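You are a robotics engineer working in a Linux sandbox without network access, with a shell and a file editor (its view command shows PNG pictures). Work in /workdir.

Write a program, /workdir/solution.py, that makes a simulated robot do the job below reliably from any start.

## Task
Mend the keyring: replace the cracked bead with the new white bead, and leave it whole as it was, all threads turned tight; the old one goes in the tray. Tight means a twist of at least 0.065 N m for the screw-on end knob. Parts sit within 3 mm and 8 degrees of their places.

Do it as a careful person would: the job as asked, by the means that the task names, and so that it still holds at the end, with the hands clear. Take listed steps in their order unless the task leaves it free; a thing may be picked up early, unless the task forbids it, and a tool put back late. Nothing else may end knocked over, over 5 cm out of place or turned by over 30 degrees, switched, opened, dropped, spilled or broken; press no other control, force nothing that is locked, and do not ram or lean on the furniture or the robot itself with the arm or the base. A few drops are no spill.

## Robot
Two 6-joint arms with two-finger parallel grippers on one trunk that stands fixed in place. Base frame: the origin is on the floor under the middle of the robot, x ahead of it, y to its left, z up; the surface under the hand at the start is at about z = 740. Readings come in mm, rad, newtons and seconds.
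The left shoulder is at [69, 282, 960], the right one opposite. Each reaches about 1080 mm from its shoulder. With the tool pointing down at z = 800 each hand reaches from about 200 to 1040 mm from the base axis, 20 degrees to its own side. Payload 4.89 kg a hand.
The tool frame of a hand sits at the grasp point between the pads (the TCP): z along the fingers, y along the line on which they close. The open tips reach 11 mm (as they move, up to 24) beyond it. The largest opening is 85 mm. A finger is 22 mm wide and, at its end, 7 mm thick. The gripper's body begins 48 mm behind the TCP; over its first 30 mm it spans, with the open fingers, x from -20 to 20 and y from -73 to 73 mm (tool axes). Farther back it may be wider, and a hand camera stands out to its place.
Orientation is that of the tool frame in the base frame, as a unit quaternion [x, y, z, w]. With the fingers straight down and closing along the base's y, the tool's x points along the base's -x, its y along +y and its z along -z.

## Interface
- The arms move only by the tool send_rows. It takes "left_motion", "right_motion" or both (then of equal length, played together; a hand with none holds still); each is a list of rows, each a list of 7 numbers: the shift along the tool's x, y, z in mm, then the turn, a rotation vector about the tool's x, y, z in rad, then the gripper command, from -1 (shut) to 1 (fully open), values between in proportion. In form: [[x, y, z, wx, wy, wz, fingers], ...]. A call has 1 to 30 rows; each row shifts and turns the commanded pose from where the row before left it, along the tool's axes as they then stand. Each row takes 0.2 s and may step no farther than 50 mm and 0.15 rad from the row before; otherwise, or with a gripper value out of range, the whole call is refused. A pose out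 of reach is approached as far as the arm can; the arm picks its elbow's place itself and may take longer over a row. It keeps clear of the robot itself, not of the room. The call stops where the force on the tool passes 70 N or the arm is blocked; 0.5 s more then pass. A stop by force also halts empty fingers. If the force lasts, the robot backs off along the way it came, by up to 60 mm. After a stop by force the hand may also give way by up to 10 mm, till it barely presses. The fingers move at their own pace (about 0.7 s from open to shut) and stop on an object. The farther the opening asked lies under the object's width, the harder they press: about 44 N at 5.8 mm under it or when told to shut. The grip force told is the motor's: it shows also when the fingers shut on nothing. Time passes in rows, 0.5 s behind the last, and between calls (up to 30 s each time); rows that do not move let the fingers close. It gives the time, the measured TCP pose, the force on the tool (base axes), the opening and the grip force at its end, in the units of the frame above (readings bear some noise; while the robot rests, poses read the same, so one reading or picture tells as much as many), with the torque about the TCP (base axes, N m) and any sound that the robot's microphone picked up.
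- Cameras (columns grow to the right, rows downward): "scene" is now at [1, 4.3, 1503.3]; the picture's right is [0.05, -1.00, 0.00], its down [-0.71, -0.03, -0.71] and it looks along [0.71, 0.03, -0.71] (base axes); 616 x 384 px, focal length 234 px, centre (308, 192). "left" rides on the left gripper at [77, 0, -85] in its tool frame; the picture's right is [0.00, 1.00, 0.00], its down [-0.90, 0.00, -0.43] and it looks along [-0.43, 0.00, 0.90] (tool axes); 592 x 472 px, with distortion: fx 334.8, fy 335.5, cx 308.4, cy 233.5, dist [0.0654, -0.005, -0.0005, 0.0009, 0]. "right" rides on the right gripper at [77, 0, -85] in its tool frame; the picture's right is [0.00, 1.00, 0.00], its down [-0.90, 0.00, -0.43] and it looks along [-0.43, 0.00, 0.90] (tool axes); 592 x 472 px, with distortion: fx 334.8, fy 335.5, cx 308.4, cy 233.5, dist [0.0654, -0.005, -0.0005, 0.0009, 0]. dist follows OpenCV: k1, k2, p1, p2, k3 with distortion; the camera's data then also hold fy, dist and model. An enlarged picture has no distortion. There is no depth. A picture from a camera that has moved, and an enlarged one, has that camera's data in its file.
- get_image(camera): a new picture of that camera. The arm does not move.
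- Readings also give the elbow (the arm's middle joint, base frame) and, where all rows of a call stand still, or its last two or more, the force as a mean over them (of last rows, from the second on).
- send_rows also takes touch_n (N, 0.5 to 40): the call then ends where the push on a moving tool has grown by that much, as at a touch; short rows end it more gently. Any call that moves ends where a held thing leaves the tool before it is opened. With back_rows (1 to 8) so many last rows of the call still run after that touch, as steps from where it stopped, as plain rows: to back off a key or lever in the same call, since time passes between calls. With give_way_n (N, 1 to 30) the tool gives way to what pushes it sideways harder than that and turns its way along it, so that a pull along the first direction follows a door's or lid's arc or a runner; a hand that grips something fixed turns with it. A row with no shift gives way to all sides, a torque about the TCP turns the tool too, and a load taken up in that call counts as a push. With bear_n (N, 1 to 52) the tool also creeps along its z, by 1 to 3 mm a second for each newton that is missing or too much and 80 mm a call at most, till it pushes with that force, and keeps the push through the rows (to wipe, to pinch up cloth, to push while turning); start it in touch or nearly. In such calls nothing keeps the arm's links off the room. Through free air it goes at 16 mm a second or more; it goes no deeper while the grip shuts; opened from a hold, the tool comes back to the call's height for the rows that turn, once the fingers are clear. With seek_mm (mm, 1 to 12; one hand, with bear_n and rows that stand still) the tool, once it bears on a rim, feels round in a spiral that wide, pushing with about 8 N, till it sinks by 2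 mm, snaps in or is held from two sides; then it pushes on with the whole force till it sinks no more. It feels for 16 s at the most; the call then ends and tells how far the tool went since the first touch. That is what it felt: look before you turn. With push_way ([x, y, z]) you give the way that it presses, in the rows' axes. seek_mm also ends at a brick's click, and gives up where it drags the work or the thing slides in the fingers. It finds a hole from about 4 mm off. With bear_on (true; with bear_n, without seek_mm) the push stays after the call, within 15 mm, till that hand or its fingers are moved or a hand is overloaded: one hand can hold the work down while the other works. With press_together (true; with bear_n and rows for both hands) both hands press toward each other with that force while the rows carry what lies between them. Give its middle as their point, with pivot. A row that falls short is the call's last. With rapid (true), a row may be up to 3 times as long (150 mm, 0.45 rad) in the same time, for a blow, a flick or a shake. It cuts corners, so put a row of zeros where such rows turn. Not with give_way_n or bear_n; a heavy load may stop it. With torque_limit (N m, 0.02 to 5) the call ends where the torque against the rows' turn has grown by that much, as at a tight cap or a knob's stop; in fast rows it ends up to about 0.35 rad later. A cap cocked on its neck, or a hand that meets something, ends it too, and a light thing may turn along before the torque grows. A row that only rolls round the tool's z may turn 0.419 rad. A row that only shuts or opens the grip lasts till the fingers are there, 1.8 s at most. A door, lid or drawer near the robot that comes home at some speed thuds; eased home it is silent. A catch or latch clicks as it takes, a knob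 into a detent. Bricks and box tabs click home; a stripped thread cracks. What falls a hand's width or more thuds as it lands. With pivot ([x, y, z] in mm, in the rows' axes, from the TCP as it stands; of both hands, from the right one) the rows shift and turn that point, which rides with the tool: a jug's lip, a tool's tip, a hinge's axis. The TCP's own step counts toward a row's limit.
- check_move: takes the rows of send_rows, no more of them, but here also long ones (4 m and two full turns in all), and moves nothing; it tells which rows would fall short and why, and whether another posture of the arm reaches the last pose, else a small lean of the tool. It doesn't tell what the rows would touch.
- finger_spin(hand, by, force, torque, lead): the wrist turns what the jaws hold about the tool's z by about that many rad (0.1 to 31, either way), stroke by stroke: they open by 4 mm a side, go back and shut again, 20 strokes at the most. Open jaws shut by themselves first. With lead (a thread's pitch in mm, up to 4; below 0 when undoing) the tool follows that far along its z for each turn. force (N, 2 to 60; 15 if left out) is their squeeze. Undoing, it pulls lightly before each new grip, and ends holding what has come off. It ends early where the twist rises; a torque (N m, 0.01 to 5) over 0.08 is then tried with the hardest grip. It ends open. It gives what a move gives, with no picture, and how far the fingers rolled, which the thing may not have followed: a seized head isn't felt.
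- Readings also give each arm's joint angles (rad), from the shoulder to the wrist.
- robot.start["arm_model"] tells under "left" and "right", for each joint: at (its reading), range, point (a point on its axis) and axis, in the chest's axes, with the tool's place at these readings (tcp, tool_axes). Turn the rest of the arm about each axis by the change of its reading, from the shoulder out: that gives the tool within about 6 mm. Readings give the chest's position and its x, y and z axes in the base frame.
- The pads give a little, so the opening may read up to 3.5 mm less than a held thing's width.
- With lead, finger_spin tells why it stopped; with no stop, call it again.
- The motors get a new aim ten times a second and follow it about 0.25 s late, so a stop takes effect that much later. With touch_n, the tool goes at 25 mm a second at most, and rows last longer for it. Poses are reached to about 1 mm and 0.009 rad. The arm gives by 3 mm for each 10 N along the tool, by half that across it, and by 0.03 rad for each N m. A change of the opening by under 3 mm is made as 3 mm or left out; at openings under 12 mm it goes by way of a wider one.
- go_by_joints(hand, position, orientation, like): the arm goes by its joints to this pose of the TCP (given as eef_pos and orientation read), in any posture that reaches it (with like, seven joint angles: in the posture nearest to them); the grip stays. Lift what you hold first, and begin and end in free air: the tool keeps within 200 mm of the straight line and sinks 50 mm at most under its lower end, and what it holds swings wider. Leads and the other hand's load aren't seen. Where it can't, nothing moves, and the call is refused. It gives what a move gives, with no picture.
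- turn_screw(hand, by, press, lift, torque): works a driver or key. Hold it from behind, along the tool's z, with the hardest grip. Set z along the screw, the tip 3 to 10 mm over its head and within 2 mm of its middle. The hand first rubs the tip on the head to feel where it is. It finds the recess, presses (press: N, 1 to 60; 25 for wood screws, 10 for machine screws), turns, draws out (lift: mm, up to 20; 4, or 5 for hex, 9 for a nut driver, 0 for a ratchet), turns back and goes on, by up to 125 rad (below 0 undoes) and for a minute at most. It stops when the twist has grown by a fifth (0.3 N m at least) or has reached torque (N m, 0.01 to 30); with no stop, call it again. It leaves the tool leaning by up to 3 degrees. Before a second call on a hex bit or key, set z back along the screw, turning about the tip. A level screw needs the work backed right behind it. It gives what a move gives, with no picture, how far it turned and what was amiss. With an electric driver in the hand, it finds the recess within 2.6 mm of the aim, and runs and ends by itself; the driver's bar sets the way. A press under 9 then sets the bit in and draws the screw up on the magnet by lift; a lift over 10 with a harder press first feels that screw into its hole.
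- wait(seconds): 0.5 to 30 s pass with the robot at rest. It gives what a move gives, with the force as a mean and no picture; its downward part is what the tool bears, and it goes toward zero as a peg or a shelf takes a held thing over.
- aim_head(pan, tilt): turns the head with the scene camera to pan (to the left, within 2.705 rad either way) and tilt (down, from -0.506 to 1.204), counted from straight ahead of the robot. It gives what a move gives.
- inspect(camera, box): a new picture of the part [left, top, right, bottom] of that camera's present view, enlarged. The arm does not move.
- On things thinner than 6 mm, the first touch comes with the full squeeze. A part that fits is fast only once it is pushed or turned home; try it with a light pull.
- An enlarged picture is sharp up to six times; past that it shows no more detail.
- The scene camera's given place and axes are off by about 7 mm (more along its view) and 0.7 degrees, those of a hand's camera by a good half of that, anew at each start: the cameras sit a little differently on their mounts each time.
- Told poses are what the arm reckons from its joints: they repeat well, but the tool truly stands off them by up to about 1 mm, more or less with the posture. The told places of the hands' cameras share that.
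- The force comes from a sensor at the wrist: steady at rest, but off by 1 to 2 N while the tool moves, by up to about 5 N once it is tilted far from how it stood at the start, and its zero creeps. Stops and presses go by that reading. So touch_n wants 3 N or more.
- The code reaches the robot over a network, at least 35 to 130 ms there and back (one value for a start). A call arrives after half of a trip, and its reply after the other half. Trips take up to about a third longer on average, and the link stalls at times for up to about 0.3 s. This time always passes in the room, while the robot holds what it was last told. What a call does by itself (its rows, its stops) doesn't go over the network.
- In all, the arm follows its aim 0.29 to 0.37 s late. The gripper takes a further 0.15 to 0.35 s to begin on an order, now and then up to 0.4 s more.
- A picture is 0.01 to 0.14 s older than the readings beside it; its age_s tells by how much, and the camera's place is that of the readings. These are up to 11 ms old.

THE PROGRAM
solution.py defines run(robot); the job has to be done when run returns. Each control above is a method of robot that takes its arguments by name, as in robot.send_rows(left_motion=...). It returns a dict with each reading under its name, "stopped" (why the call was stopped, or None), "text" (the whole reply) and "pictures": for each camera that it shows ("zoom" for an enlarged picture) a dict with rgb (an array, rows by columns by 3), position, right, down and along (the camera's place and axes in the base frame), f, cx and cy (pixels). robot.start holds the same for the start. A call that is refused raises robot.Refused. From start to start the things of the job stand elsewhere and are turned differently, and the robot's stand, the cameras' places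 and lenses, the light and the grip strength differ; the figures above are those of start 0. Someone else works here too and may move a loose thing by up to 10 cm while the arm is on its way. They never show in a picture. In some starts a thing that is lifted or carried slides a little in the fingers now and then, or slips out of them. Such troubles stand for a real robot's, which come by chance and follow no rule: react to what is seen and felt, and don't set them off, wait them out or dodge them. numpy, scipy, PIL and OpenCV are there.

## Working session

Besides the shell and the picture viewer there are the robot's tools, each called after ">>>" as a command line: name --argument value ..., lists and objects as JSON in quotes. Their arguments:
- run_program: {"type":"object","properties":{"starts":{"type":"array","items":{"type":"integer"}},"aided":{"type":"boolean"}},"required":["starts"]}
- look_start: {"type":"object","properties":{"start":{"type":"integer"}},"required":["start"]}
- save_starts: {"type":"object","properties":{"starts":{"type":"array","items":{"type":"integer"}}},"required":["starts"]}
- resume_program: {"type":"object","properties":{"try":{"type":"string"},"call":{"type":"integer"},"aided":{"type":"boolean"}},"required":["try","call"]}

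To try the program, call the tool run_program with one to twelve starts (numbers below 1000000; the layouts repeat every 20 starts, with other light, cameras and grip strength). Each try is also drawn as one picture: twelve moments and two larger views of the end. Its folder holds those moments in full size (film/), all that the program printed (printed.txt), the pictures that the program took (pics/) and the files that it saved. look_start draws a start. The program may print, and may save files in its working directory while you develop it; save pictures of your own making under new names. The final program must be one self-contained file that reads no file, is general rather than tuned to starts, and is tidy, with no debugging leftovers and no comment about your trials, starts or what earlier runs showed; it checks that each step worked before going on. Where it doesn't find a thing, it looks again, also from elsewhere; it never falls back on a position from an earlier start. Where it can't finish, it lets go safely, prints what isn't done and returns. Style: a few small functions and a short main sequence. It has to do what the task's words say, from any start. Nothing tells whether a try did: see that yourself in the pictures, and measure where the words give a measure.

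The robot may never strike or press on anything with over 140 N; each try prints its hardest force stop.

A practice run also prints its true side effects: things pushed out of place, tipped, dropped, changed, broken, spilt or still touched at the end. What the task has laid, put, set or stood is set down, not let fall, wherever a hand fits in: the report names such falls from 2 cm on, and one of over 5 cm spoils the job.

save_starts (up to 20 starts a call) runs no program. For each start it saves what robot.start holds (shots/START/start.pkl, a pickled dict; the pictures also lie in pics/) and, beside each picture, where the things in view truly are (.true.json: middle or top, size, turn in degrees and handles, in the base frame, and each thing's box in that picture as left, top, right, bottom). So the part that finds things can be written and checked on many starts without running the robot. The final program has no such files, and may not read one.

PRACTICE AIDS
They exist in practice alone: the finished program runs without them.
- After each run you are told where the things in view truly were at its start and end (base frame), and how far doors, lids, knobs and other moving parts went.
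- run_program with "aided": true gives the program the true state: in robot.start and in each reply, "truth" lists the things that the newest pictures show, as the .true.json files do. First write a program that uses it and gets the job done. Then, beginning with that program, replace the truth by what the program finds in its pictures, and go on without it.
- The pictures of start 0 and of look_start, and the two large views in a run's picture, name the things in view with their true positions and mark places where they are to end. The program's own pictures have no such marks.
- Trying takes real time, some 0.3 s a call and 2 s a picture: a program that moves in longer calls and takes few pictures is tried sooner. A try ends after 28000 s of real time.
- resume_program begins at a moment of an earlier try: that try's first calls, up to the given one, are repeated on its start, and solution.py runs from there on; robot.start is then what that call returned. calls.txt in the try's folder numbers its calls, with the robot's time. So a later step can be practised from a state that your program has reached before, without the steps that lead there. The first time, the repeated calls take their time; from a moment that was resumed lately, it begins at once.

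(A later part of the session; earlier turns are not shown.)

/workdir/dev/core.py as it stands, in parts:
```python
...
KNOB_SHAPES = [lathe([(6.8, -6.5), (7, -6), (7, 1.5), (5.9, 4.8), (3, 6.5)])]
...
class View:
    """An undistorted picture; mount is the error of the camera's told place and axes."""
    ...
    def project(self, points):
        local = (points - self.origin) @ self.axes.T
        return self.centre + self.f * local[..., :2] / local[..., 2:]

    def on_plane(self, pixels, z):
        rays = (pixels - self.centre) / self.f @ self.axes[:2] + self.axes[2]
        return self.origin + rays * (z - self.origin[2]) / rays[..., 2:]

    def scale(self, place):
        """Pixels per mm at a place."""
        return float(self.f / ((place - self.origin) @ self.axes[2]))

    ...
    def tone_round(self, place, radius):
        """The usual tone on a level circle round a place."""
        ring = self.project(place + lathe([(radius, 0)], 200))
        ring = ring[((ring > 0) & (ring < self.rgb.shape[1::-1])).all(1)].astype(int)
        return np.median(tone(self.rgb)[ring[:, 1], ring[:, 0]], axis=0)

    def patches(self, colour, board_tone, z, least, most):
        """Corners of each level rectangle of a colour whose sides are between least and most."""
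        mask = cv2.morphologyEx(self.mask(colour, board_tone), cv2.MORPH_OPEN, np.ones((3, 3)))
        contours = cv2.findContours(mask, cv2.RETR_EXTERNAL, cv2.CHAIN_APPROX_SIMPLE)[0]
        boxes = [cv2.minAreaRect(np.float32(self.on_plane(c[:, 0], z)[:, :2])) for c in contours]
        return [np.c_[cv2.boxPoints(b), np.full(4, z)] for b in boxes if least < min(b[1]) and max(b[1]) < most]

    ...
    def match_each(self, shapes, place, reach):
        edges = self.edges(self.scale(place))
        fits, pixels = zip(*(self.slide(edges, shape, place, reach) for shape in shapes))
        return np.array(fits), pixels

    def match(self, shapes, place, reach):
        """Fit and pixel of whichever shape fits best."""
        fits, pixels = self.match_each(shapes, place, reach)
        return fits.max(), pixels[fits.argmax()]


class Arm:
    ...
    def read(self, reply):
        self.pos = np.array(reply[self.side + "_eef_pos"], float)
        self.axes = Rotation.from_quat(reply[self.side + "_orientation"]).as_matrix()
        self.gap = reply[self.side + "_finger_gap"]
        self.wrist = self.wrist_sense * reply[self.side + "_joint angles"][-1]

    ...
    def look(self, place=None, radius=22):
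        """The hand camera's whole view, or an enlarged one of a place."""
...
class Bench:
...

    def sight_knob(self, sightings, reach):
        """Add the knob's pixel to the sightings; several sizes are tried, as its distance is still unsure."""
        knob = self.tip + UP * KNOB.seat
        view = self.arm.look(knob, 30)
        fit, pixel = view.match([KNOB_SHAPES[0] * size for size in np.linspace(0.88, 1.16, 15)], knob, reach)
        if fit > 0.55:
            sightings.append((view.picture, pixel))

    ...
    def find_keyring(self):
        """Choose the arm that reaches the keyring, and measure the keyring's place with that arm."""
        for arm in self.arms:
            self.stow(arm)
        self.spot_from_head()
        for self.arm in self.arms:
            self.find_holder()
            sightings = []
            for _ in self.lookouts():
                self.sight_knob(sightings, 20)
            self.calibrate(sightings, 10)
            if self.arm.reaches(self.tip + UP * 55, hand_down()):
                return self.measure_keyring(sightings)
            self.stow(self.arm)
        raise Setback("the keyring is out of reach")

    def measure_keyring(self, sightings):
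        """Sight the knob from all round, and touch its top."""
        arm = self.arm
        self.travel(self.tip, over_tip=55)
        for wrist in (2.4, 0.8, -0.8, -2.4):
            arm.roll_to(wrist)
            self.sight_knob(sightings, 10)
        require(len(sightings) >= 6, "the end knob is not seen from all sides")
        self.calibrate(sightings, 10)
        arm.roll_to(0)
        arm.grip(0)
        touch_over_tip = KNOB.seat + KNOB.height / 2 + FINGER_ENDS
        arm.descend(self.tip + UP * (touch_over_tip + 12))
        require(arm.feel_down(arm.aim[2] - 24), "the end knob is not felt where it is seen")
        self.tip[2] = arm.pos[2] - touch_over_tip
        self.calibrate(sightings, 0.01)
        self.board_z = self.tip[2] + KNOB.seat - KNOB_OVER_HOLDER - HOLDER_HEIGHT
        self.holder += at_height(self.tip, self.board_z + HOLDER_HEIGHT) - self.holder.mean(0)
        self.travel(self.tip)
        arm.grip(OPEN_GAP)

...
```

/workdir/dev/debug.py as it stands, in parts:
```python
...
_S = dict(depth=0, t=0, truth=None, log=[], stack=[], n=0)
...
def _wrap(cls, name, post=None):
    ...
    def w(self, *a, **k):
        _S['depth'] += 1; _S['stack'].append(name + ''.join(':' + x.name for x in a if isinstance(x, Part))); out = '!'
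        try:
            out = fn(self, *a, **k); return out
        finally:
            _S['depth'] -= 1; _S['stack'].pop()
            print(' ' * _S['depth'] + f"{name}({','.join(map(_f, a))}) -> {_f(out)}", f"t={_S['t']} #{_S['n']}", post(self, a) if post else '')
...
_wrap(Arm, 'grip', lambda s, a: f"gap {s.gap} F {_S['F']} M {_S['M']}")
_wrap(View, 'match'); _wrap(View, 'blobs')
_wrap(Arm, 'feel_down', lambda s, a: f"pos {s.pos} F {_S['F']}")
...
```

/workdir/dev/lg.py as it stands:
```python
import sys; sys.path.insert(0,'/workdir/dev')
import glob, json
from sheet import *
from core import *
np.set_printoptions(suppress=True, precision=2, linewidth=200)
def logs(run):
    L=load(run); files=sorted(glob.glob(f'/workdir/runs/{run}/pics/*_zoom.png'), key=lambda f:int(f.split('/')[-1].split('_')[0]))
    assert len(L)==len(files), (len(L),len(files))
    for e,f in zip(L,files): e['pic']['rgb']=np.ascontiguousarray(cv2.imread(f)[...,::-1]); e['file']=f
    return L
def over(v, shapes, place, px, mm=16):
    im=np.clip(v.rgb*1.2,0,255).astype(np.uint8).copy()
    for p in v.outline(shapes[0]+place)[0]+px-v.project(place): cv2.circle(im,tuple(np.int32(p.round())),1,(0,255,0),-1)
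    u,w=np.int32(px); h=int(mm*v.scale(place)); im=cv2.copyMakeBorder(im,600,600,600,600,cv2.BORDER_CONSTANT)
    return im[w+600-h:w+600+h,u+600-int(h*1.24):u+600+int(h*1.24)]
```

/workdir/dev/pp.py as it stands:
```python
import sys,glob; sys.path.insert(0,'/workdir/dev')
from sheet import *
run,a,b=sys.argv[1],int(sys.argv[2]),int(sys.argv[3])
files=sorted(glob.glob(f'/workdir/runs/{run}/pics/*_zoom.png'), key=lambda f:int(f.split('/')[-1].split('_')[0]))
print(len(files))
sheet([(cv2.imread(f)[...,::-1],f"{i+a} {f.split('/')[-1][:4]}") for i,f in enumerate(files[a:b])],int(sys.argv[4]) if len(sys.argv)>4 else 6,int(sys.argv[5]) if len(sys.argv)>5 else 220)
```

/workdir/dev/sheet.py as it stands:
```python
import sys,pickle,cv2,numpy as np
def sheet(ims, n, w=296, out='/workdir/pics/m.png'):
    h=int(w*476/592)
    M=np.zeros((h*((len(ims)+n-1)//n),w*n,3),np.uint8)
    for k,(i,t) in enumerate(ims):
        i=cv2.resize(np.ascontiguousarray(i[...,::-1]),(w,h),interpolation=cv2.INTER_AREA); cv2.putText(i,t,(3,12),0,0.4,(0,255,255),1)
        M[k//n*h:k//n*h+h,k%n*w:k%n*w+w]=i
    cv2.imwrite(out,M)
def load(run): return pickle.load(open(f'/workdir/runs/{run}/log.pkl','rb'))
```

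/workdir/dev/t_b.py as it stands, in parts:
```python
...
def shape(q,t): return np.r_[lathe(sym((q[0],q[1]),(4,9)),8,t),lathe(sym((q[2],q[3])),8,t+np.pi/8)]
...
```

>>> run_program --starts '[227,341,463,585,706,829,951,1073,2195,3319,44442,555550]'

```text
start 227: the program ran to its end; ended at 557 s after 339 calls; force stops 0; side effects: none; picture: runs/026_start227/film.png
truly, at the start (base frame, mm): keyring bar middle [752.0, 2.0, 805.0], turned 0.0 degrees; large blue bicone middle [752.0, 2.0, 792.0], turned 0.0 degrees; gold rondelle middle [752.0, 2.0, 805.0], turned 0.0 degrees; white bead middle [594.0, -92.0, 756.0], turned -7.0 degrees; gold rondelle middle [752.0, 2.0, 830.0], turned 0.0 degrees; large blue bicone middle [752.0, 2.0, 843.0], turned 0.0 degrees; screw-on end knob middle [752.0, 2.0, 858.0], turned 0.0 degrees; cracked bead middle [752.0, 2.0, 817.0], turned 0.0 degrees; tray top [902.0, -3.0, 752.0], turned 0.0 degrees; keyring leaflet middle [660.0, 235.0, 873.0], turned 1.0 degrees; green bead middle [602.0, -58.0, 756.0], turned 0.0 degrees; yellow bead middle [577.0, -3.0, 756.0], turned 0.0 degrees; slotted keyring holder middle [752.0, 2.0, 764.0], turned 0.0 degrees; mending board middle [752.0, -38.0, 747.0], turned 0.0 degrees
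truly, at the end (base frame, mm): keyring bar middle [753.0, 2.0, 805.0], turned 0.0 degrees; large blue bicone middle [753.0, 2.0, 792.0], turned -1.0 degrees; gold rondelle middle [753.0, 2.0, 805.0], turned -1.0 degrees; white bead middle [752.0, 2.0, 817.0], turned -9.0 degrees; gold rondelle middle [752.0, 2.0, 830.0], turned 1.0 degrees; large blue bicone middle [752.0, 2.0, 843.0], turned 0.0 degrees; screw-on end knob middle [753.0, 2.0, 858.0], turned 118.0 degrees; cracked bead middle [901.0, -5.0, 760.0], turned 39.0 degrees; tray top [902.0, -3.0, 752.0], turned 0.0 degrees; green bead middle [602.0, -58.0, 756.0], turned 0.0 degrees; yellow bead middle [577.0, -3.0, 756.0], turned 0.0 degrees; slotted keyring holder middle [752.0, 2.0, 764.0], turned 0.0 degrees; mending board middle [752.0, -38.0, 747.0], turned 0.0 degrees; keyring leaflet middle [660.0, 235.0, 873.0], turned 1.0 degrees; tray middle [902.0, -3.0, 758.0], turned 0.0 degrees
The keyring is mended and the cracked bead is in the tray.

start 341: the program ran to its end; ended at 561 s after 350 calls; force stops 0; side effects: none; picture: runs/026_start341/film.png
truly, at the start (base frame, mm): keyring bar middle [802.0, 52.0, 805.0], turned 0.0 degrees; large blue bicone middle [802.0, 52.0, 792.0], turned 0.0 degrees; gold rondelle middle [802.0, 52.0, 805.0], turned 0.0 degrees; white bead middle [710.0, 4.0, 756.0], turned 135.0 degrees; gold rondelle middle [802.0, 52.0, 830.0], turned 0.0 degrees; large blue bicone middle [802.0, 52.0, 843.0], turned 0.0 degrees; screw-on end knob middle [802.0, 52.0, 858.0], turned 0.0 degrees; cracked bead middle [802.0, 52.0, 817.0], turned 0.0 degrees; tray top [952.0, 47.0, 752.0], turned 0.0 degrees; green bead middle [652.0, -8.0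, 756.0], turned 0.0 degrees; keyring leaflet middle [827.0, 298.0, 873.0], turned 4.0 degrees; yellow bead middle [627.0, 47.0, 756.0], turned 0.0 degrees; mending board middle [802.0, 12.0, 747.0], turned 0.0 degrees; slotted keyring holder middle [802.0, 52.0, 764.0], turned 0.0 degrees
truly, at the end (base frame, mm): keyring bar middle [802.0, 52.0, 805.0], turned -2.0 degrees; large blue bicone middle [802.0, 52.0, 792.0], turned -2.0 degrees; gold rondelle middle [802.0, 52.0, 805.0], turned -2.0 degrees; white bead middle [801.0, 52.0, 817.0], turned 131.0 degrees; gold rondelle middle [802.0, 53.0, 830.0], turned -1.0 degrees; large blue bicone middle [801.0, 52.0, 843.0], turned 20.0 degrees; screw-on end knob middle [802.0, 52.0, 858.0], turned 98.0 degrees; cracked bead middle [955.0, 47.0, 760.0], turned 26.0 degrees; tray top [952.0, 47.0, 752.0], turned 0.0 degrees; green bead middle [652.0, -8.0, 756.0], turned 0.0 degrees; yellow bead middle [627.0, 47.0, 756.0], turned 0.0 degrees; slotted keyring holder middle [802.0, 52.0, 764.0], turned 0.0 degrees; mending board middle [802.0, 12.0, 747.0], turned 0.0 degrees; tray middle [952.0, 47.0, 758.0], turned 0.0 degrees; keyring leaflet middle [827.0, 298.0, 873.0], turned 4.0 degrees
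The keyring is mended and the cracked bead is in the tray.

start 463: the program ran to its end; ended at 560 s after 340 calls; force stops 0; side effects: none; picture: runs/026_start463/film.png
truly, at the start (base frame, mm): keyring bar middle [752.0, 2.0, 805.0], turned 0.0 degrees; large blue bicone middle [752.0, 2.0, 792.0], turned 0.0 degrees; gold rondelle middle [752.0, 2.0, 805.0], turned 0.0 degrees; white bead middle [627.0, -3.0, 756.0], turned 0.0 degrees; gold rondelle middle [752.0, 2.0, 830.0], turned 0.0 degrees; large blue bicone middle [752.0, 2.0, 843.0], turned 0.0 degrees; screw-on end knob middle [752.0, 2.0, 858.0], turned 0.0 degrees; cracked bead middle [752.0, 2.0, 817.0], turned 0.0 degrees; tray top [902.0, -3.0, 752.0], turned 0.0 degrees; keyring leaflet middle [694.0, 265.0, 873.0], turned 13.0 degrees; green bead middle [602.0, -58.0, 756.0], turned 0.0 degrees; mending board middle [752.0, -38.0, 747.0], turned 0.0 degrees
truly, at the end (base frame, mm): keyring bar middle [751.0, 2.0, 805.0], turned -2.0 degrees; large blue bicone middle [751.0, 2.0, 792.0], turned -1.0 degrees; gold rondelle middle [751.0, 2.0, 805.0], turned -2.0 degrees; white bead middle [750.0, 2.0, 817.0], turned -3.0 degrees; gold rondelle middle [751.0, 3.0, 830.0], turned -1.0 degrees; large blue bicone middle [751.0, 2.0, 843.0], turned -2.0 degrees; screw-on end knob middle [751.0, 2.0, 858.0], turned 100.0 degrees; cracked bead middle [899.0, -4.0, 760.0], turned 40.0 degrees; tray top [902.0, -3.0, 752.0], turned 0.0 degrees; green bead middle [602.0, -58.0, 756.0], turned 0.0 degrees; yellow bead middle [577.0, -3.0, 756.0], turned 0.0 degrees; slotted keyring holder middle [752.0, 2.0, 764.0], turned 0.0 degrees; mending board middle [752.0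, -38.0, 747.0], turned 0.0 degrees; tray middle [902.0, -3.0, 758.0], turned 0.0 degrees; keyring leaflet middle [694.0, 265.0, 873.0], turned 13.0 degrees
The keyring is mended and the cracked bead is in the tray.

start 585: the program ran to its end; ended at 557 s after 354 calls; force stops 0; side effects: none; picture: runs/026_start585/film.png
truly, at the start (base frame, mm): keyring bar middle [802.0, 52.0, 805.0], turned 0.0 degrees; large blue bicone middle [802.0, 52.0, 792.0], turned 0.0 degrees; gold rondelle middle [802.0, 52.0, 805.0], turned 0.0 degrees; white bead middle [598.0, 3.0, 756.0], turned -59.0 degrees; gold rondelle middle [802.0, 52.0, 830.0], turned 0.0 degrees; large blue bicone middle [802.0, 52.0, 843.0], turned 0.0 degrees; screw-on end knob middle [802.0, 52.0, 858.0], turned 0.0 degrees; cracked bead middle [802.0, 52.0, 817.0], turned 0.0 degrees; tray top [952.0, 47.0, 752.0], turned 0.0 degrees; keyring leaflet middle [729.0, 315.0, 873.0], turned -3.0 degrees; green bead middle [652.0, -8.0, 756.0], turned 0.0 degrees; yellow bead middle [627.0, 47.0, 756.0], turned 0.0 degrees; mending board middle [802.0, 12.0, 747.0], turned 0.0 degrees; slotted keyring holder middle [802.0, 52.0, 764.0], turned 0.0 degrees
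truly, at the end (base frame, mm): keyring bar middle [801.0, 52.0, 805.0], turned 1.0 degrees; large blue bicone middle [801.0, 52.0, 792.0], turned 1.0 degrees; gold rondelle middle [801.0, 52.0, 805.0], turned 1.0 degrees; white bead middle [801.0, 53.0, 817.0], turned -69.0 degrees; gold rondelle middle [801.0, 52.0, 830.0], turned 0.0 degrees; large blue bicone middle [801.0, 53.0, 843.0], turned -4.0 degrees; screw-on end knob middle [801.0, 52.0, 858.0], turned 100.0 degrees; cracked bead middle [955.0, 49.0, 760.0], turned 37.0 degrees; tray top [952.0, 47.0, 752.0], turned 0.0 degrees; green bead middle [652.0, -8.0, 756.0], turned 0.0 degrees; yellow bead middle [627.0, 47.0, 756.0], turned 0.0 degrees; slotted keyring holder middle [802.0, 52.0, 764.0], turned 0.0 degrees; mending board middle [802.0, 12.0, 747.0], turned 0.0 degrees; tray middle [952.0, 47.0, 758.0], turned 0.0 degrees; keyring leaflet middle [729.0, 315.0, 873.0], turned -3.0 degrees
The keyring is mended and the cracked bead is in the tray.

start 706: the program ran to its end; ended at 597 s after 406 calls; force stops 0; side effects: none; picture: runs/026_start706/film.png
truly, at the start (base frame, mm): keyring bar middle [852.0, 52.0, 805.0], turned 0.0 degrees; large blue bicone middle [852.0, 52.0, 792.0], turned 0.0 degrees; gold rondelle middle [852.0, 52.0, 805.0], turned 0.0 degrees; white bead middle [743.0, -26.0, 756.0], turned -47.0 degrees; gold rondelle middle [852.0, 52.0, 830.0], turned 0.0 degrees; large blue bicone middle [852.0, 52.0, 843.0], turned 0.0 degrees; screw-on end knob middle [852.0, 52.0, 858.0], turned 0.0 degrees; cracked bead middle [852.0, 52.0, 817.0], turned 0.0 degrees; tray top [1002.0, 47.0, 752.0], turned 0.0 degrees; green bead middle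 [702.0, -8.0, 756.0], turned 0.0 degrees; yellow bead middle [677.0, 47.0, 756.0], turned 0.0 degrees; keyring leaflet middle [892.0, 288.0, 873.0], turned 5.0 degrees; mending board middle [852.0, 12.0, 747.0], turned 0.0 degrees; slotted keyring holder middle [852.0, 52.0, 764.0], turned 0.0 degrees
truly, at the end (base frame, mm): keyring bar middle [852.0, 52.0, 805.0], turned 1.0 degrees; large blue bicone middle [852.0, 52.0, 792.0], turned 1.0 degrees; gold rondelle middle [852.0, 51.0, 805.0], turned 0.0 degrees; white bead middle [851.0, 52.0, 817.0], turned -48.0 degrees; gold rondelle middle [851.0, 51.0, 830.0], turned 5.0 degrees; large blue bicone middle [851.0, 52.0, 843.0], turned 26.0 degrees; screw-on end knob middle [852.0, 52.0, 858.0], turned 124.0 degrees; cracked bead middle [1006.0, 45.0, 760.0], turned 23.0 degrees; tray top [1002.0, 47.0, 752.0], turned 0.0 degrees; yellow bead middle [677.0, 47.0, 756.0], turned 0.0 degrees; slotted keyring holder middle [852.0, 52.0, 764.0], turned 0.0 degrees; green bead middle [702.0, -8.0, 756.0], turned 0.0 degrees; keyring leaflet middle [892.0, 288.0, 873.0], turned 5.0 degrees; mending board middle [852.0, 12.0, 747.0], turned 0.0 degrees; tray middle [1002.0, 47.0, 758.0], turned 0.0 degrees
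The keyring is mended and the cracked bead is in the tray.

start 829: the program ran to its end; ended at 555 s after 341 calls; force stops 0; side effects: none; picture: runs/026_start829/film.png
truly, at the start (base frame, mm): keyring bar middle [752.0, 2.0, 805.0], turned 0.0 degrees; large blue bicone middle [752.0, 2.0, 792.0], turned 0.0 degrees; gold rondelle middle [752.0, 2.0, 805.0], turned 0.0 degrees; white bead middle [559.0, -71.0, 756.0], turned 79.0 degrees; gold rondelle middle [752.0, 2.0, 830.0], turned 0.0 degrees; large blue bicone middle [752.0, 2.0, 843.0], turned 0.0 degrees; screw-on end knob middle [752.0, 2.0, 858.0], turned 0.0 degrees; cracked bead middle [752.0, 2.0, 817.0], turned 0.0 degrees; tray top [902.0, -3.0, 752.0], turned 0.0 degrees; keyring leaflet middle [663.0, 249.0, 873.0], turned 6.0 degrees; green bead middle [602.0, -58.0, 756.0], turned 0.0 degrees; yellow bead middle [577.0, -3.0, 756.0], turned 0.0 degrees; mending board middle [752.0, -38.0, 747.0], turned 0.0 degrees; slotted keyring holder middle [752.0, 2.0, 764.0], turned 0.0 degrees
truly, at the end (base frame, mm): keyring bar middle [752.0, 2.0, 805.0], turned -1.0 degrees; large blue bicone middle [752.0, 2.0, 792.0], turned -1.0 degrees; gold rondelle middle [752.0, 3.0, 805.0], turned -1.0 degrees; white bead middle [752.0, 2.0, 817.0], turned 75.0 degrees; gold rondelle middle [752.0, 2.0, 830.0], turned -2.0 degrees; large blue bicone middle [752.0, 2.0, 843.0], turned -2.0 degrees; screw-on end knob middle [752.0, 2.0, 858.0], turned 95.0 degrees; cracked bead middle [899.0, -3.0, 760.0], turned 38.0 degrees; tray top [902.0, -3.0, 752.0], turned 0.0 degrees; green bead middle [602.0, -58.0, 756.0], turned 0.0 degrees; yellow bead middle [577.0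, -3.0, 756.0], turned 0.0 degrees; slotted keyring holder middle [752.0, 2.0, 764.0], turned 0.0 degrees; mending board middle [752.0, -38.0, 747.0], turned 0.0 degrees; keyring leaflet middle [663.0, 249.0, 873.0], turned 6.0 degrees; tray middle [902.0, -3.0, 758.0], turned 0.0 degrees
The keyring is mended and the cracked bead is in the tray.

start 951: the program ran to its end; ended at 686 s after 447 calls; force stops 0; side effects: none; picture: runs/026_start951/film.png
truly, at the start (base frame, mm): keyring bar middle [752.0, 2.0, 805.0], turned 0.0 degrees; large blue bicone middle [752.0, 2.0, 792.0], turned 0.0 degrees; gold rondelle middle [752.0, 2.0, 805.0], turned 0.0 degrees; white bead middle [650.0, -92.0, 756.0], turned -119.0 degrees; gold rondelle middle [752.0, 2.0, 830.0], turned 0.0 degrees; large blue bicone middle [752.0, 2.0, 843.0], turned 0.0 degrees; screw-on end knob middle [752.0, 2.0, 858.0], turned 0.0 degrees; cracked bead middle [752.0, 2.0, 817.0], turned 0.0 degrees; tray top [902.0, -3.0, 752.0], turned 0.0 degrees; keyring leaflet middle [635.0, 239.0, 873.0], turned 1.0 degrees; green bead middle [602.0, -58.0, 756.0], turned 0.0 degrees; mending board middle [752.0, -38.0, 747.0], turned 0.0 degrees; yellow bead middle [577.0, -3.0, 756.0], turned 0.0 degrees; slotted keyring holder middle [752.0, 2.0, 764.0], turned 0.0 degrees
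truly, at the end (base frame, mm): keyring bar middle [753.0, 2.0, 805.0], turned -1.0 degrees; large blue bicone middle [753.0, 2.0, 792.0], turned -2.0 degrees; gold rondelle middle [753.0, 2.0, 805.0], turned -2.0 degrees; white bead middle [753.0, 2.0, 817.0], turned -115.0 degrees; gold rondelle middle [753.0, 2.0, 830.0], turned 33.0 degrees; large blue bicone middle [753.0, 2.0, 843.0], turned 37.0 degrees; screw-on end knob middle [753.0, 2.0, 858.0], turned 95.0 degrees; cracked bead middle [901.0, -4.0, 760.0], turned 52.0 degrees; tray top [902.0, -3.0, 752.0], turned 0.0 degrees; green bead middle [602.0, -58.0, 756.0], turned 0.0 degrees; yellow bead middle [577.0, -3.0, 756.0], turned 0.0 degrees; slotted keyring holder middle [752.0, 2.0, 764.0], turned 0.0 degrees; mending board middle [752.0, -38.0, 747.0], turned 0.0 degrees; keyring leaflet middle [635.0, 239.0, 873.0], turned 1.0 degrees; tray middle [902.0, -3.0, 758.0], turned 0.0 degrees
Trying again: the end knob is not seen from all sides.
Trying again: the end knob is not seen from all sides.
Trying again: the end knob is not seen from all sides.
Trying again: stopped in row 25 (right hand): the held thing left the tool; the commanded pose is now the measured one.
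The keyring is mended and the cracked bead is in the tray.

start 1073: the program ran to its end; ended at 542 s after 341 calls; force stops 0; side effects: none; picture: runs/026_start1073/film.png
truly, at the start (base frame, mm): keyring bar middle [752.0, 2.0, 805.0], turned 0.0 degrees; large blue bicone middle [752.0, 2.0, 792.0], turned 0.0 degrees; gold rondelle middle [752.0, 2.0, 805.0], turned 0.0 degrees; white bead middle [644.0, -22.0, 756.0], turned -143.0 degrees; gold rondelle middle [752.0, 2.0, 830.0], turned 0.0 degrees; large blue bicone middle [752.0, 2.0, 843.0], turned 0.0 degrees; cracked bead middle [752.0, 2.0, 817.0], turned 0.0 degrees; tray top [902.0, -3.0, 752.0], turned 0.0 degrees; keyring leaflet middle [795.0, 235.0, 873.0], turned 1.0 degrees; green bead middle [602.0, -58.0, 756.0], turned 0.0 degrees; mending board middle [752.0, -38.0, 747.0], turned 0.0 degrees; slotted keyring holder middle [752.0, 2.0, 764.0], turned 0.0 degrees; yellow bead middle [577.0, -3.0, 756.0], turned 0.0 degrees
truly, at the end (base frame, mm): keyring bar middle [753.0, 2.0, 805.0], turned -1.0 degrees; large blue bicone middle [753.0, 2.0, 792.0], turned -1.0 degrees; gold rondelle middle [753.0, 2.0, 805.0], turned -1.0 degrees; white bead middle [752.0, 2.0, 817.0], turned -159.0 degrees; gold rondelle middle [752.0, 2.0, 830.0], turned 19.0 degrees; large blue bicone middle [752.0, 2.0, 843.0], turned 0.0 degrees; screw-on end knob middle [753.0, 2.0, 858.0], turned 96.0 degrees; cracked bead middle [900.0, -3.0, 760.0], turned 29.0 degrees; tray top [902.0, -3.0, 752.0], turned 0.0 degrees; green bead middle [602.0, -58.0, 756.0], turned 0.0 degrees; yellow bead middle [577.0, -3.0, 756.0], turned 0.0 degrees; slotted keyring holder middle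 [752.0, 2.0, 764.0], turned 0.0 degrees; mending board middle [752.0, -38.0, 747.0], turned 0.0 degrees; tray middle [902.0, -3.0, 758.0], turned 0.0 degrees; keyring leaflet middle [795.0, 235.0, 873.0], turned 1.0 degrees
The keyring is mended and the cracked bead is in the tray.

start 2195: the program ran to its end; ended at 558 s after 341 calls; force stops 0; side effects: none; picture: runs/026_start2195/film.png
truly, at the start (base frame, mm): keyring bar middle [752.0, 2.0, 805.0], turned 0.0 degrees; large blue bicone middle [752.0, 2.0, 792.0], turned 0.0 degrees; gold rondelle middle [752.0, 2.0, 805.0], turned 0.0 degrees; white bead middle [627.0, -3.0, 756.0], turned 0.0 degrees; gold rondelle middle [752.0, 2.0, 830.0], turned 0.0 degrees; large blue bicone middle [752.0, 2.0, 843.0], turned 0.0 degrees; screw-on end knob middle [752.0, 2.0, 858.0], turned 0.0 degrees; cracked bead middle [752.0, 2.0, 817.0], turned 0.0 degrees; tray top [902.0, -3.0, 752.0], turned 0.0 degrees; keyring leaflet middle [735.0, 266.0, 873.0], turned -3.0 degrees; green bead middle [602.0, -58.0, 756.0], turned 0.0 degrees; yellow bead middle [577.0, -3.0, 756.0], turned 0.0 degrees
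truly, at the end (base frame, mm): keyring bar middle [753.0, 2.0, 805.0], turned -1.0 degrees; large blue bicone middle [753.0, 2.0, 792.0], turned -1.0 degrees; gold rondelle middle [753.0, 3.0, 805.0], turned -1.0 degrees; white bead middle [752.0, 2.0, 817.0], turned -3.0 degrees; gold rondelle middle [752.0, 2.0, 830.0], turned -1.0 degrees; large blue bicone middle [753.0, 3.0, 843.0], turned -2.0 degrees; screw-on end knob middle [753.0, 2.0, 858.0], turned 89.0 degrees; cracked bead middle [901.0, -4.0, 760.0], turned 39.0 degrees; tray top [902.0, -3.0, 752.0], turned 0.0 degrees; green bead middle [602.0, -58.0, 756.0], turned 0.0 degrees; yellow bead middle [577.0, -3.0, 756.0], turned 0.0 degrees; slotted keyring holder middle [752.0, 2.0, 764.0], turned 0.0 degrees; mending board middle [752.0, -38.0, 747.0], turned 0.0 degrees; tray middle [902.0, -3.0, 758.0], turned 0.0 degrees; keyring leaflet middle [735.0, 266.0, 873.0], turned -3.0 degrees
The keyring is mended and the cracked bead is in the tray.

start 3319: the program ran to its end; ended at 578 s after 339 calls; force stops 0; side effects: none; picture: runs/026_start3319/film.png
truly, at the start (base frame, mm): keyring bar middle [752.0, 2.0, 805.0], turned 0.0 degrees; large blue bicone middle [752.0, 2.0, 792.0], turned 0.0 degrees; gold rondelle middle [752.0, 2.0, 805.0], turned 0.0 degrees; white bead middle [627.0, -3.0, 756.0], turned 0.0 degrees; gold rondelle middle [752.0, 2.0, 830.0], turned 0.0 degrees; large blue bicone middle [752.0, 2.0, 843.0], turned 0.0 degrees; screw-on end knob middle [752.0, 2.0, 858.0], turned 0.0 degrees; cracked bead middle [752.0, 2.0, 817.0], turned 0.0 degrees; tray top [902.0, -3.0, 752.0], turned 0.0 degrees; green bead middle [602.0, -58.0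, 756.0], turned 0.0 degrees; keyring leaflet middle [824.0, 246.0, 873.0], turned -6.0 degrees; yellow bead middle [577.0, -3.0, 756.0], turned 0.0 degrees
truly, at the end (base frame, mm): keyring bar middle [751.0, 2.0, 805.0], turned 0.0 degrees; large blue bicone middle [751.0, 2.0, 792.0], turned 0.0 degrees; gold rondelle middle [751.0, 3.0, 805.0], turned 0.0 degrees; white bead middle [751.0, 2.0, 817.0], turned -1.0 degrees; gold rondelle middle [751.0, 3.0, 830.0], turned 0.0 degrees; large blue bicone middle [751.0, 3.0, 843.0], turned 0.0 degrees; screw-on end knob middle [751.0, 2.0, 858.0], turned 98.0 degrees; cracked bead middle [900.0, -4.0, 760.0], turned 16.0 degrees; tray top [902.0, -3.0, 752.0], turned 0.0 degrees; green bead middle [602.0, -58.0, 756.0], turned 0.0 degrees; yellow bead middle [577.0, -3.0, 756.0], turned 0.0 degrees; slotted keyring holder middle [752.0, 2.0, 764.0], turned 0.0 degrees; mending board middle [752.0, -38.0, 747.0], turned 0.0 degrees; tray middle [902.0, -3.0, 758.0], turned 0.0 degrees; keyring leaflet middle [824.0, 246.0, 873.0], turned -6.0 degrees
The keyring is mended and the cracked bead is in the tray.

start 44442: the program ran to its end; ended at 560 s after 339 calls; force stops 0; side effects: none; picture: runs/026_start44442/film.png
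truly, at the start (base frame, mm): keyring bar middle [752.0, 2.0, 805.0], turned 0.0 degrees; large blue bicone middle [752.0, 2.0, 792.0], turned 0.0 degrees; gold rondelle middle [752.0, 2.0, 805.0], turned 0.0 degrees; white bead middle [561.0, -51.0, 756.0], turned -37.0 degrees; gold rondelle middle [752.0, 2.0, 830.0], turned 0.0 degrees; large blue bicone middle [752.0, 2.0, 843.0], turned 0.0 degrees; screw-on end knob middle [752.0, 2.0, 858.0], turned 0.0 degrees; cracked bead middle [752.0, 2.0, 817.0], turned 0.0 degrees; tray top [902.0, -3.0, 752.0], turned 0.0 degrees; keyring leaflet middle [796.0, 269.0, 873.0], turned 7.0 degrees; green bead middle [602.0, -58.0, 756.0], turned 0.0 degrees; yellow bead middle [577.0, -3.0, 756.0], turned 0.0 degrees; slotted keyring holder middle [752.0, 2.0, 764.0], turned 0.0 degrees; mending board middle [752.0, -38.0, 747.0], turned 0.0 degrees
truly, at the end (base frame, mm): keyring bar middle [752.0, 2.0, 805.0], turned -2.0 degrees; large blue bicone middle [752.0, 2.0, 792.0], turned -2.0 degrees; gold rondelle middle [752.0, 2.0, 805.0], turned -2.0 degrees; white bead middle [751.0, 2.0, 817.0], turned -40.0 degrees; gold rondelle middle [751.0, 2.0, 830.0], turned -1.0 degrees; large blue bicone middle [751.0, 2.0, 843.0], turned -1.0 degrees; screw-on end knob middle [752.0, 2.0, 858.0], turned 108.0 degrees; cracked bead middle [900.0, -4.0, 760.0], turned 38.0 degrees; tray top [902.0, -3.0, 752.0], turned 0.0 degrees; green bead middle [602.0, -58.0, 756.0], turned 0.0 degrees; yellow bead middle [577.0, -3.0, 756.0], turned 0.0 degrees; slotted keyring holder middle [752.0, 2.0, 764.0], turned 0.0 degrees; mending board middle [752.0, -38.0, 747.0], turned 0.0 degrees; tray middle [902.0, -3.0, 758.0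], turned 0.0 degrees; keyring leaflet middle [796.0, 269.0, 873.0], turned 7.0 degrees
The keyring is mended and the cracked bead is in the tray.

start 555550: the program ran to its end; ended at 594 s after 363 calls; force stops 0; side effects: none; picture: runs/026_start555550/film.png
truly, at the start (base frame, mm): keyring bar middle [802.0, 52.0, 805.0], turned 0.0 degrees; large blue bicone middle [802.0, 52.0, 792.0], turned 0.0 degrees; gold rondelle middle [802.0, 52.0, 805.0], turned 0.0 degrees; white bead middle [697.0, 10.0, 756.0], turned -175.0 degrees; gold rondelle middle [802.0, 52.0, 830.0], turned 0.0 degrees; large blue bicone middle [802.0, 52.0, 843.0], turned 0.0 degrees; screw-on end knob middle [802.0, 52.0, 858.0], turned 0.0 degrees; cracked bead middle [802.0, 52.0, 817.0], turned 0.0 degrees; tray top [952.0, 47.0, 752.0], turned 0.0 degrees; keyring leaflet middle [727.0, 312.0, 873.0], turned -5.0 degrees; green bead middle [652.0, -8.0, 756.0], turned 0.0 degrees; yellow bead middle [627.0, 47.0, 756.0], turned 0.0 degrees
truly, at the end (base frame, mm): keyring bar middle [801.0, 52.0, 805.0], turned -2.0 degrees; large blue bicone middle [801.0, 52.0, 792.0], turned -2.0 degrees; gold rondelle middle [801.0, 52.0, 805.0], turned -2.0 degrees; white bead middle [800.0, 52.0, 817.0], turned 177.0 degrees; gold rondelle middle [800.0, 53.0, 830.0], turned 0.0 degrees; large blue bicone middle [800.0, 52.0, 843.0], turned 0.0 degrees; screw-on end knob middle [801.0, 52.0, 858.0], turned 107.0 degrees; cracked bead middle [954.0, 50.0, 760.0], turned 35.0 degrees; tray top [952.0, 47.0, 752.0], turned 0.0 degrees; green bead middle [652.0, -8.0, 756.0], turned 0.0 degrees; yellow bead middle [627.0, 47.0, 756.0], turned 0.0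 degrees; slotted keyring holder middle [802.0, 52.0, 764.0], turned 0.0 degrees; mending board middle [802.0, 12.0, 747.0], turned 0.0 degrees; keyring leaflet middle [727.0, 312.0, 873.0], turned -5.0 degrees; tray middle [952.0, 47.0, 758.0], turned 0.0 degrees
Trying again: the white bead has moved.
The keyring is mended and the cracked bead is in the tray.
```

```bash
cd /workdir; ls runs/026_start951/pics | head -30 | tr '\n' ' '; python dev/pp.py 026_start951 0 40 10 150
```

```text
000_left.json 000_left.png 000_right.json 000_right.png 000_scene.json 000_scene.png 007_zoom.json 007_zoom.png 008_zoom.json 008_zoom.png 012_zoom.json 012_zoom.png 016_zoom.json 016_zoom.png 018_zoom.json 018_zoom.png 021_zoom.json 021_zoom.png 026_zoom.json 026_zoom.png 028_zoom.json 028_zoom.png 030_zoom.json 030_zoom.png 033_zoom.json 033_zoom.png 040_zoom.json 040_zoom.png 041_zoom.json 041_zoom.png 104
```

View /workdir/pics/m.png

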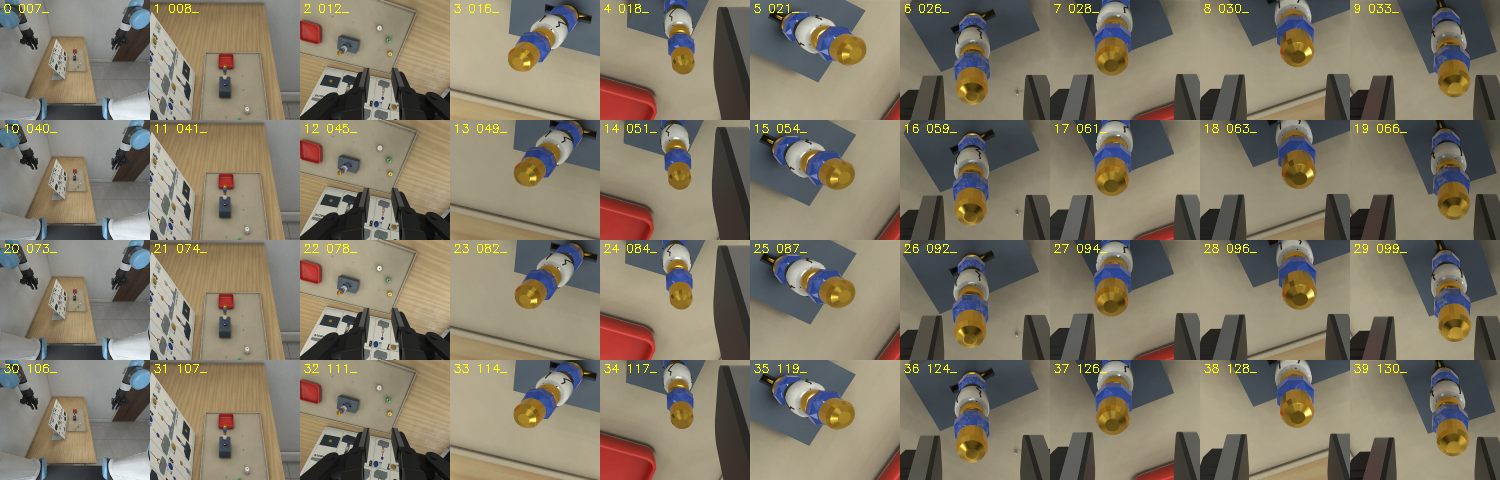

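```bash
cd /workdir && cat runs/026_start951/pics/026_zoom.json | head -c 600; echo; cat > dev/t_k2.py <<'E'
from lg import *
def pic(f):
    j=json.load(open(f[:-4]+'.json')); p={k:np.array(v) if isinstance(v,list) else v for k,v in j.items()}; p['rgb']=np.ascontiguousarray(cv2.imread(f)[...,::-1]); return p
def files(d): return sorted(glob.glob(d+'/pics/*_zoom.png'), key=lambda f:int(f.split('/')[-1].split('_')[0]))
if __name__=='__main__':
  for d in sorted(glob.glob('/workdir/runs/02[046]_start*')):
    F=files(d); lay=int(d.split('start')[-1])%20; k=7 if lay==6 else 3; row=[]
    for f in F[k:k+7]:
        v=View(pic(f)); c=v.on_plane(np.array(v.rgb.shape[1::-1])/2,858)
        fs,px=v.match_each([KNOB_SHAPES[0]*s for s in np.linspace(.88,1.16,15)],c,20); b=fs.argmax()
        row.append((fs[b],abs(px[b]-v.project(c)).max()/v.scale(c),b))
    r=np.array(row); print(d.split('/')[-1],'fit',r[:3,0].min().round(2),r[3:,0].min().round(2),'off',r[:3,1].max().round(),r[3:,1].round(),'size',int(r[:,2].min()),int(r[:,2].max()))
E
python dev/t_k2.py
```

```text
{"position": [793.0, 78.4, 987.1], "right": [0.9041, -0.4273, 0.0009], "down": [-0.3863, -0.8162, 0.4297], "along": [-0.1829, -0.3889, -0.903], "f": 1271.0, "cx": 297.6, "cy": 175.7, "age_s": 0.026}
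020_start100 fit 0.85 0.84 off 7.0 [2. 2. 3. 3.] size 5 6
020_start101 fit 0.84 0.86 off 15.0 [4. 3. 3. 4.] size 4 5
020_start102 fit 0.81 0.84 off 17.0 [4. 5. 4. 3.] size 4 6
020_start103 fit 0.83 0.82 off 9.0 [3. 3. 3. 4.] size 5 5
020_start104 fit 0.85 0.81 off 6.0 [5. 1. 5. 6.] size 5 7
020_start105 fit 0.85 0.83 off 5.0 [3. 3. 2. 3.] size 3 5
020_start106 fit 0.84 0.7 off 6.0 [12. 10.  1.  8.] size 6 8
020_start107 fit 0.79 0.79 off 17.0 [4. 5. 9. 7.] size 4 6
020_start108 fit 0.83 0.8 off 5.0 [3. 2. 1. 2.] size 5 5
020_start109 fit 0.83 0.8 off 12.0 [10.  5.  4.  9.] size 7 10
020_start110 fit 0.78 0.84 off 18.0 [2. 4. 4. 2.] size 4 6
020_start111 fit 0.83 0.81 off 7.0 [7. 4. 2. 6.] size 5 6
024_start112 fit 0.83 0.78 off 7.0 [11.  3.  7. 10.] size 7 9
024_start113 fit 0.83 0.8 off 11.0 [7. 2. 5. 6.] size 6 7
024_start114 fit 0.85 0.82 off 4.0 [5. 3. 3. 4.] size 5 7
024_start115 fit 0.81 0.76 off 9.0 [9. 8. 1. 7.] size 6 7
024_start116 fit 0.84 0.8 off 4.0 [7. 4. 3. 5.] size 6 8
024_start117 fit 0.83 0.8 off 9.0 [7. 4. 2. 7.] size 6 7
024_start118 fit 0.85 0.79 off 7.0 [9. 6. 3. 8.] size 6 8
024_start119 fit 0.85 0.82 off 6.0 [5. 2. 4. 5.] size 4 5
024_start120 fit 0.84 0.82 off 4.0 [1. 2. 1. 0.] size 4 5
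024_start123 fit 0.77 0.81 off 19.0 [5. 4. 4. 5.] size 4 6
024_start124 fit 0.84 0.81 off 9.0 [6. 3. 4. 5.] size 6 7
024_start126 fit 0.83 0.78 off 6.0 [6. 6. 4. 4.] size 3 5
026_start1073 fit 0.82 0.78 off 9.0 [8. 0. 9. 8.] size 6 8
026_start2195 fit 0.8 0.83 off 13.0 [6. 3. 2. 5.] size 5 7
026_start227 fit 0.84 0.81 off 6.0 [4. 4. 1. 3.] size 5 6
026_start3319 fit 0.83 0.81 off 8.0 [3. 3. 2. 2.] size 5 6
026_start341 fit 0.83 0.8 off 9.0 [7. 5. 1. 5.] size 5 6
026_start44442 fit 0.76 0.8 off 14.0 [5. 5. 4. 4.] size 4 6
026_start463 fit 0.87 0.8 off 5.0 [6. 8. 3. 4.] size 5 6
026_start555550 fit 0.84 0.83 off 9.0 [0. 2. 3. 2.] size 3 5
026_start585 fit 0.85 0.78 off 4.0 [9. 5. 4. 7.] size 6 8
026_start706 fit 0.85 0.79 off 6.0 [6. 4. 2. 5.] size 5 6
026_start829 fit 0.83 0.8 off 8.0 [7. 6. 2. 6.] size 5 7
026_start951 fit 0.78 0.7 off 12.0 [12.  6. 10. 13.] size 7 10
```

```bash
cd /workdir && python - <<'E'
s=open('dev/core.py').read()
def rep(a,b):
    global s
    assert s.count(a)==1,(s.count(a),a)
    s=s.replace(a,b)
rep('def sight_knob(self, sightings, reach):','def sight_knob(self, sightings):')
rep('view = self.arm.look(knob, 30)','view = self.arm.look(knob, 36)')
rep('np.linspace(0.88, 1.16, 15)], knob, reach)','np.linspace(0.88, 1.16, 15)], knob, 27)')
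rep('self.sight_knob(sightings, 20)','self.sight_knob(sightings)')
rep('self.sight_knob(sightings, 10)','self.sight_knob(sightings)')
open('dev/core.py','w').write(s)
d=open('dev/debug.py').read()
d=d.replace("_wrap(View, 'match');","_wrap(View, 'match', lambda v, a: f\"OFF {abs(_S['out'][1] - v.project(a[1])).max() / v.scale(a[1]):.1f} IN {'/'.join(_S['stack'][-2:])}\"); _wrap(View, 'patches', lambda v, a: str([np.linalg.norm(np.diff(c[:3], axis=0), axis=1).round() for c in _S['out']]));")
d=d.replace("out = fn(self, *a, **k); return out","out = _S['out'] = fn(self, *a, **k); return out")
open('dev/debug.py','w').write(d)
E
cat > dev/t_k3.py <<'E'
from t_k2 import *
import time
for d in ['020_start102','020_start110','024_start123','020_start107','026_start951']:
    F=files('/workdir/runs/'+d); row=[]; t0=time.time()
    for f in F[3:10]:
        v=View(pic(f)); c=v.on_plane(np.array(v.rgb.shape[1::-1])/2,850)
        fs,px=v.match([KNOB_SHAPES[0]*s for s in np.linspace(.88,1.16,15)],c,27)
        row.append(f"{fs:.2f} {((px-v.project(c))/v.scale(c)).round()}")
    v=View(pic(F[2])); tip=np.array([752,2,740.])+50*(d[-2:]=='10')*np.array([1,1,0]); bt=v.tone_round(tip,80)
    print(d,row,round(time.time()-t0,1),[((c.mean(0)-tip).round(),np.linalg.norm(np.diff(c[:3], axis=0), axis=1).round()) for c in v.patches('slate',bt,772,42,120)])
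E
python dev/t_k3.py
```

```text
020_start102 ['0.84 [-3. -2.]', '0.86 [-8.  9.]', '0.80 [ 1. 17.]', '0.84 [5. 3.]', '0.86 [4. 5.]', '0.85 [2. 5.]', '0.86 [2. 3.]'] 5.4 [(array([182., 428.,  32.]), array([47., 55.])), (array([-29., 187.,  32.]), array([54., 46.])), (array([137., 223.,  32.]), array([54., 92.])), (array([-2., 12., 32.]), array([74., 79.]))]
020_start110 ['0.84 [-2. -2.]', '0.84 [-12.   6.]', '0.77 [-4. 18.]', '0.83 [1. 2.]', '0.85 [2. 4.]', '0.85 [-1.  4.]', '0.86 [-1.  3.]'] 5.5 [(array([147., 393.,  32.]), array([104.,  54.])), (array([-164.,  191.,   32.]), array([54., 42.])), (array([  1., 200.,  32.]), array([71., 64.])), (array([ 95., 220.,  32.]), array([91., 74.])), (array([ 1., 13., 32.]), array([75., 77.]))]
024_start123 ['0.84 [-2. -5.]', '0.84 [-12.   7.]', '0.77 [-3. 19.]', '0.82 [-0.  5.]', '0.84 [0. 5.]', '0.84 [1. 5.]', '0.85 [1. 5.]'] 6.0 [(array([174., 470.,  32.]), array([51., 87.])), (array([ 18., 430.,  32.]), array([52., 70.])), (array([137., 283.,  32.]), array([ 70., 111.])), (array([ 42., 227.,  32.]), array([58., 81.])), (array([ 0., 15., 32.]), array([78., 75.]))]
020_start107 ['0.84 [-1. -3.]', '0.85 [3. 8.]', '0.77 [18.  6.]', '0.82 [4. 4.]', '0.84 [5. 0.]', '0.80 [9. 1.]', '0.81 [8. 4.]'] 6.0 [(array([-215.,  378.,   32.]), array([88., 69.])), (array([123., 352.,  32.]), array([48., 98.])), (array([-14., 167.,  32.]), array([71., 59.])), (array([ 78., 193.,  32.]), array([67., 93.])), (array([-6.,  3., 32.]), array([68., 77.]))]
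026_start951 ['0.86 [-1. -1.]', '0.84 [5. 1.]', '0.79 [13. -5.]', '0.79 [-2. 13.]', '0.80 [-6. -1.]', '0.72 [11. -5.]', '0.70 [14. 10.]'] 6.0 [(array([-260.,  394.,   32.]), array([93., 75.])), (array([-27., 177.,  32.]), array([60., 62.])), (array([ 61., 208.,  32.]), array([71., 98.])), (array([ 3.,  3., 32.]), array([75., 80.]))]
```

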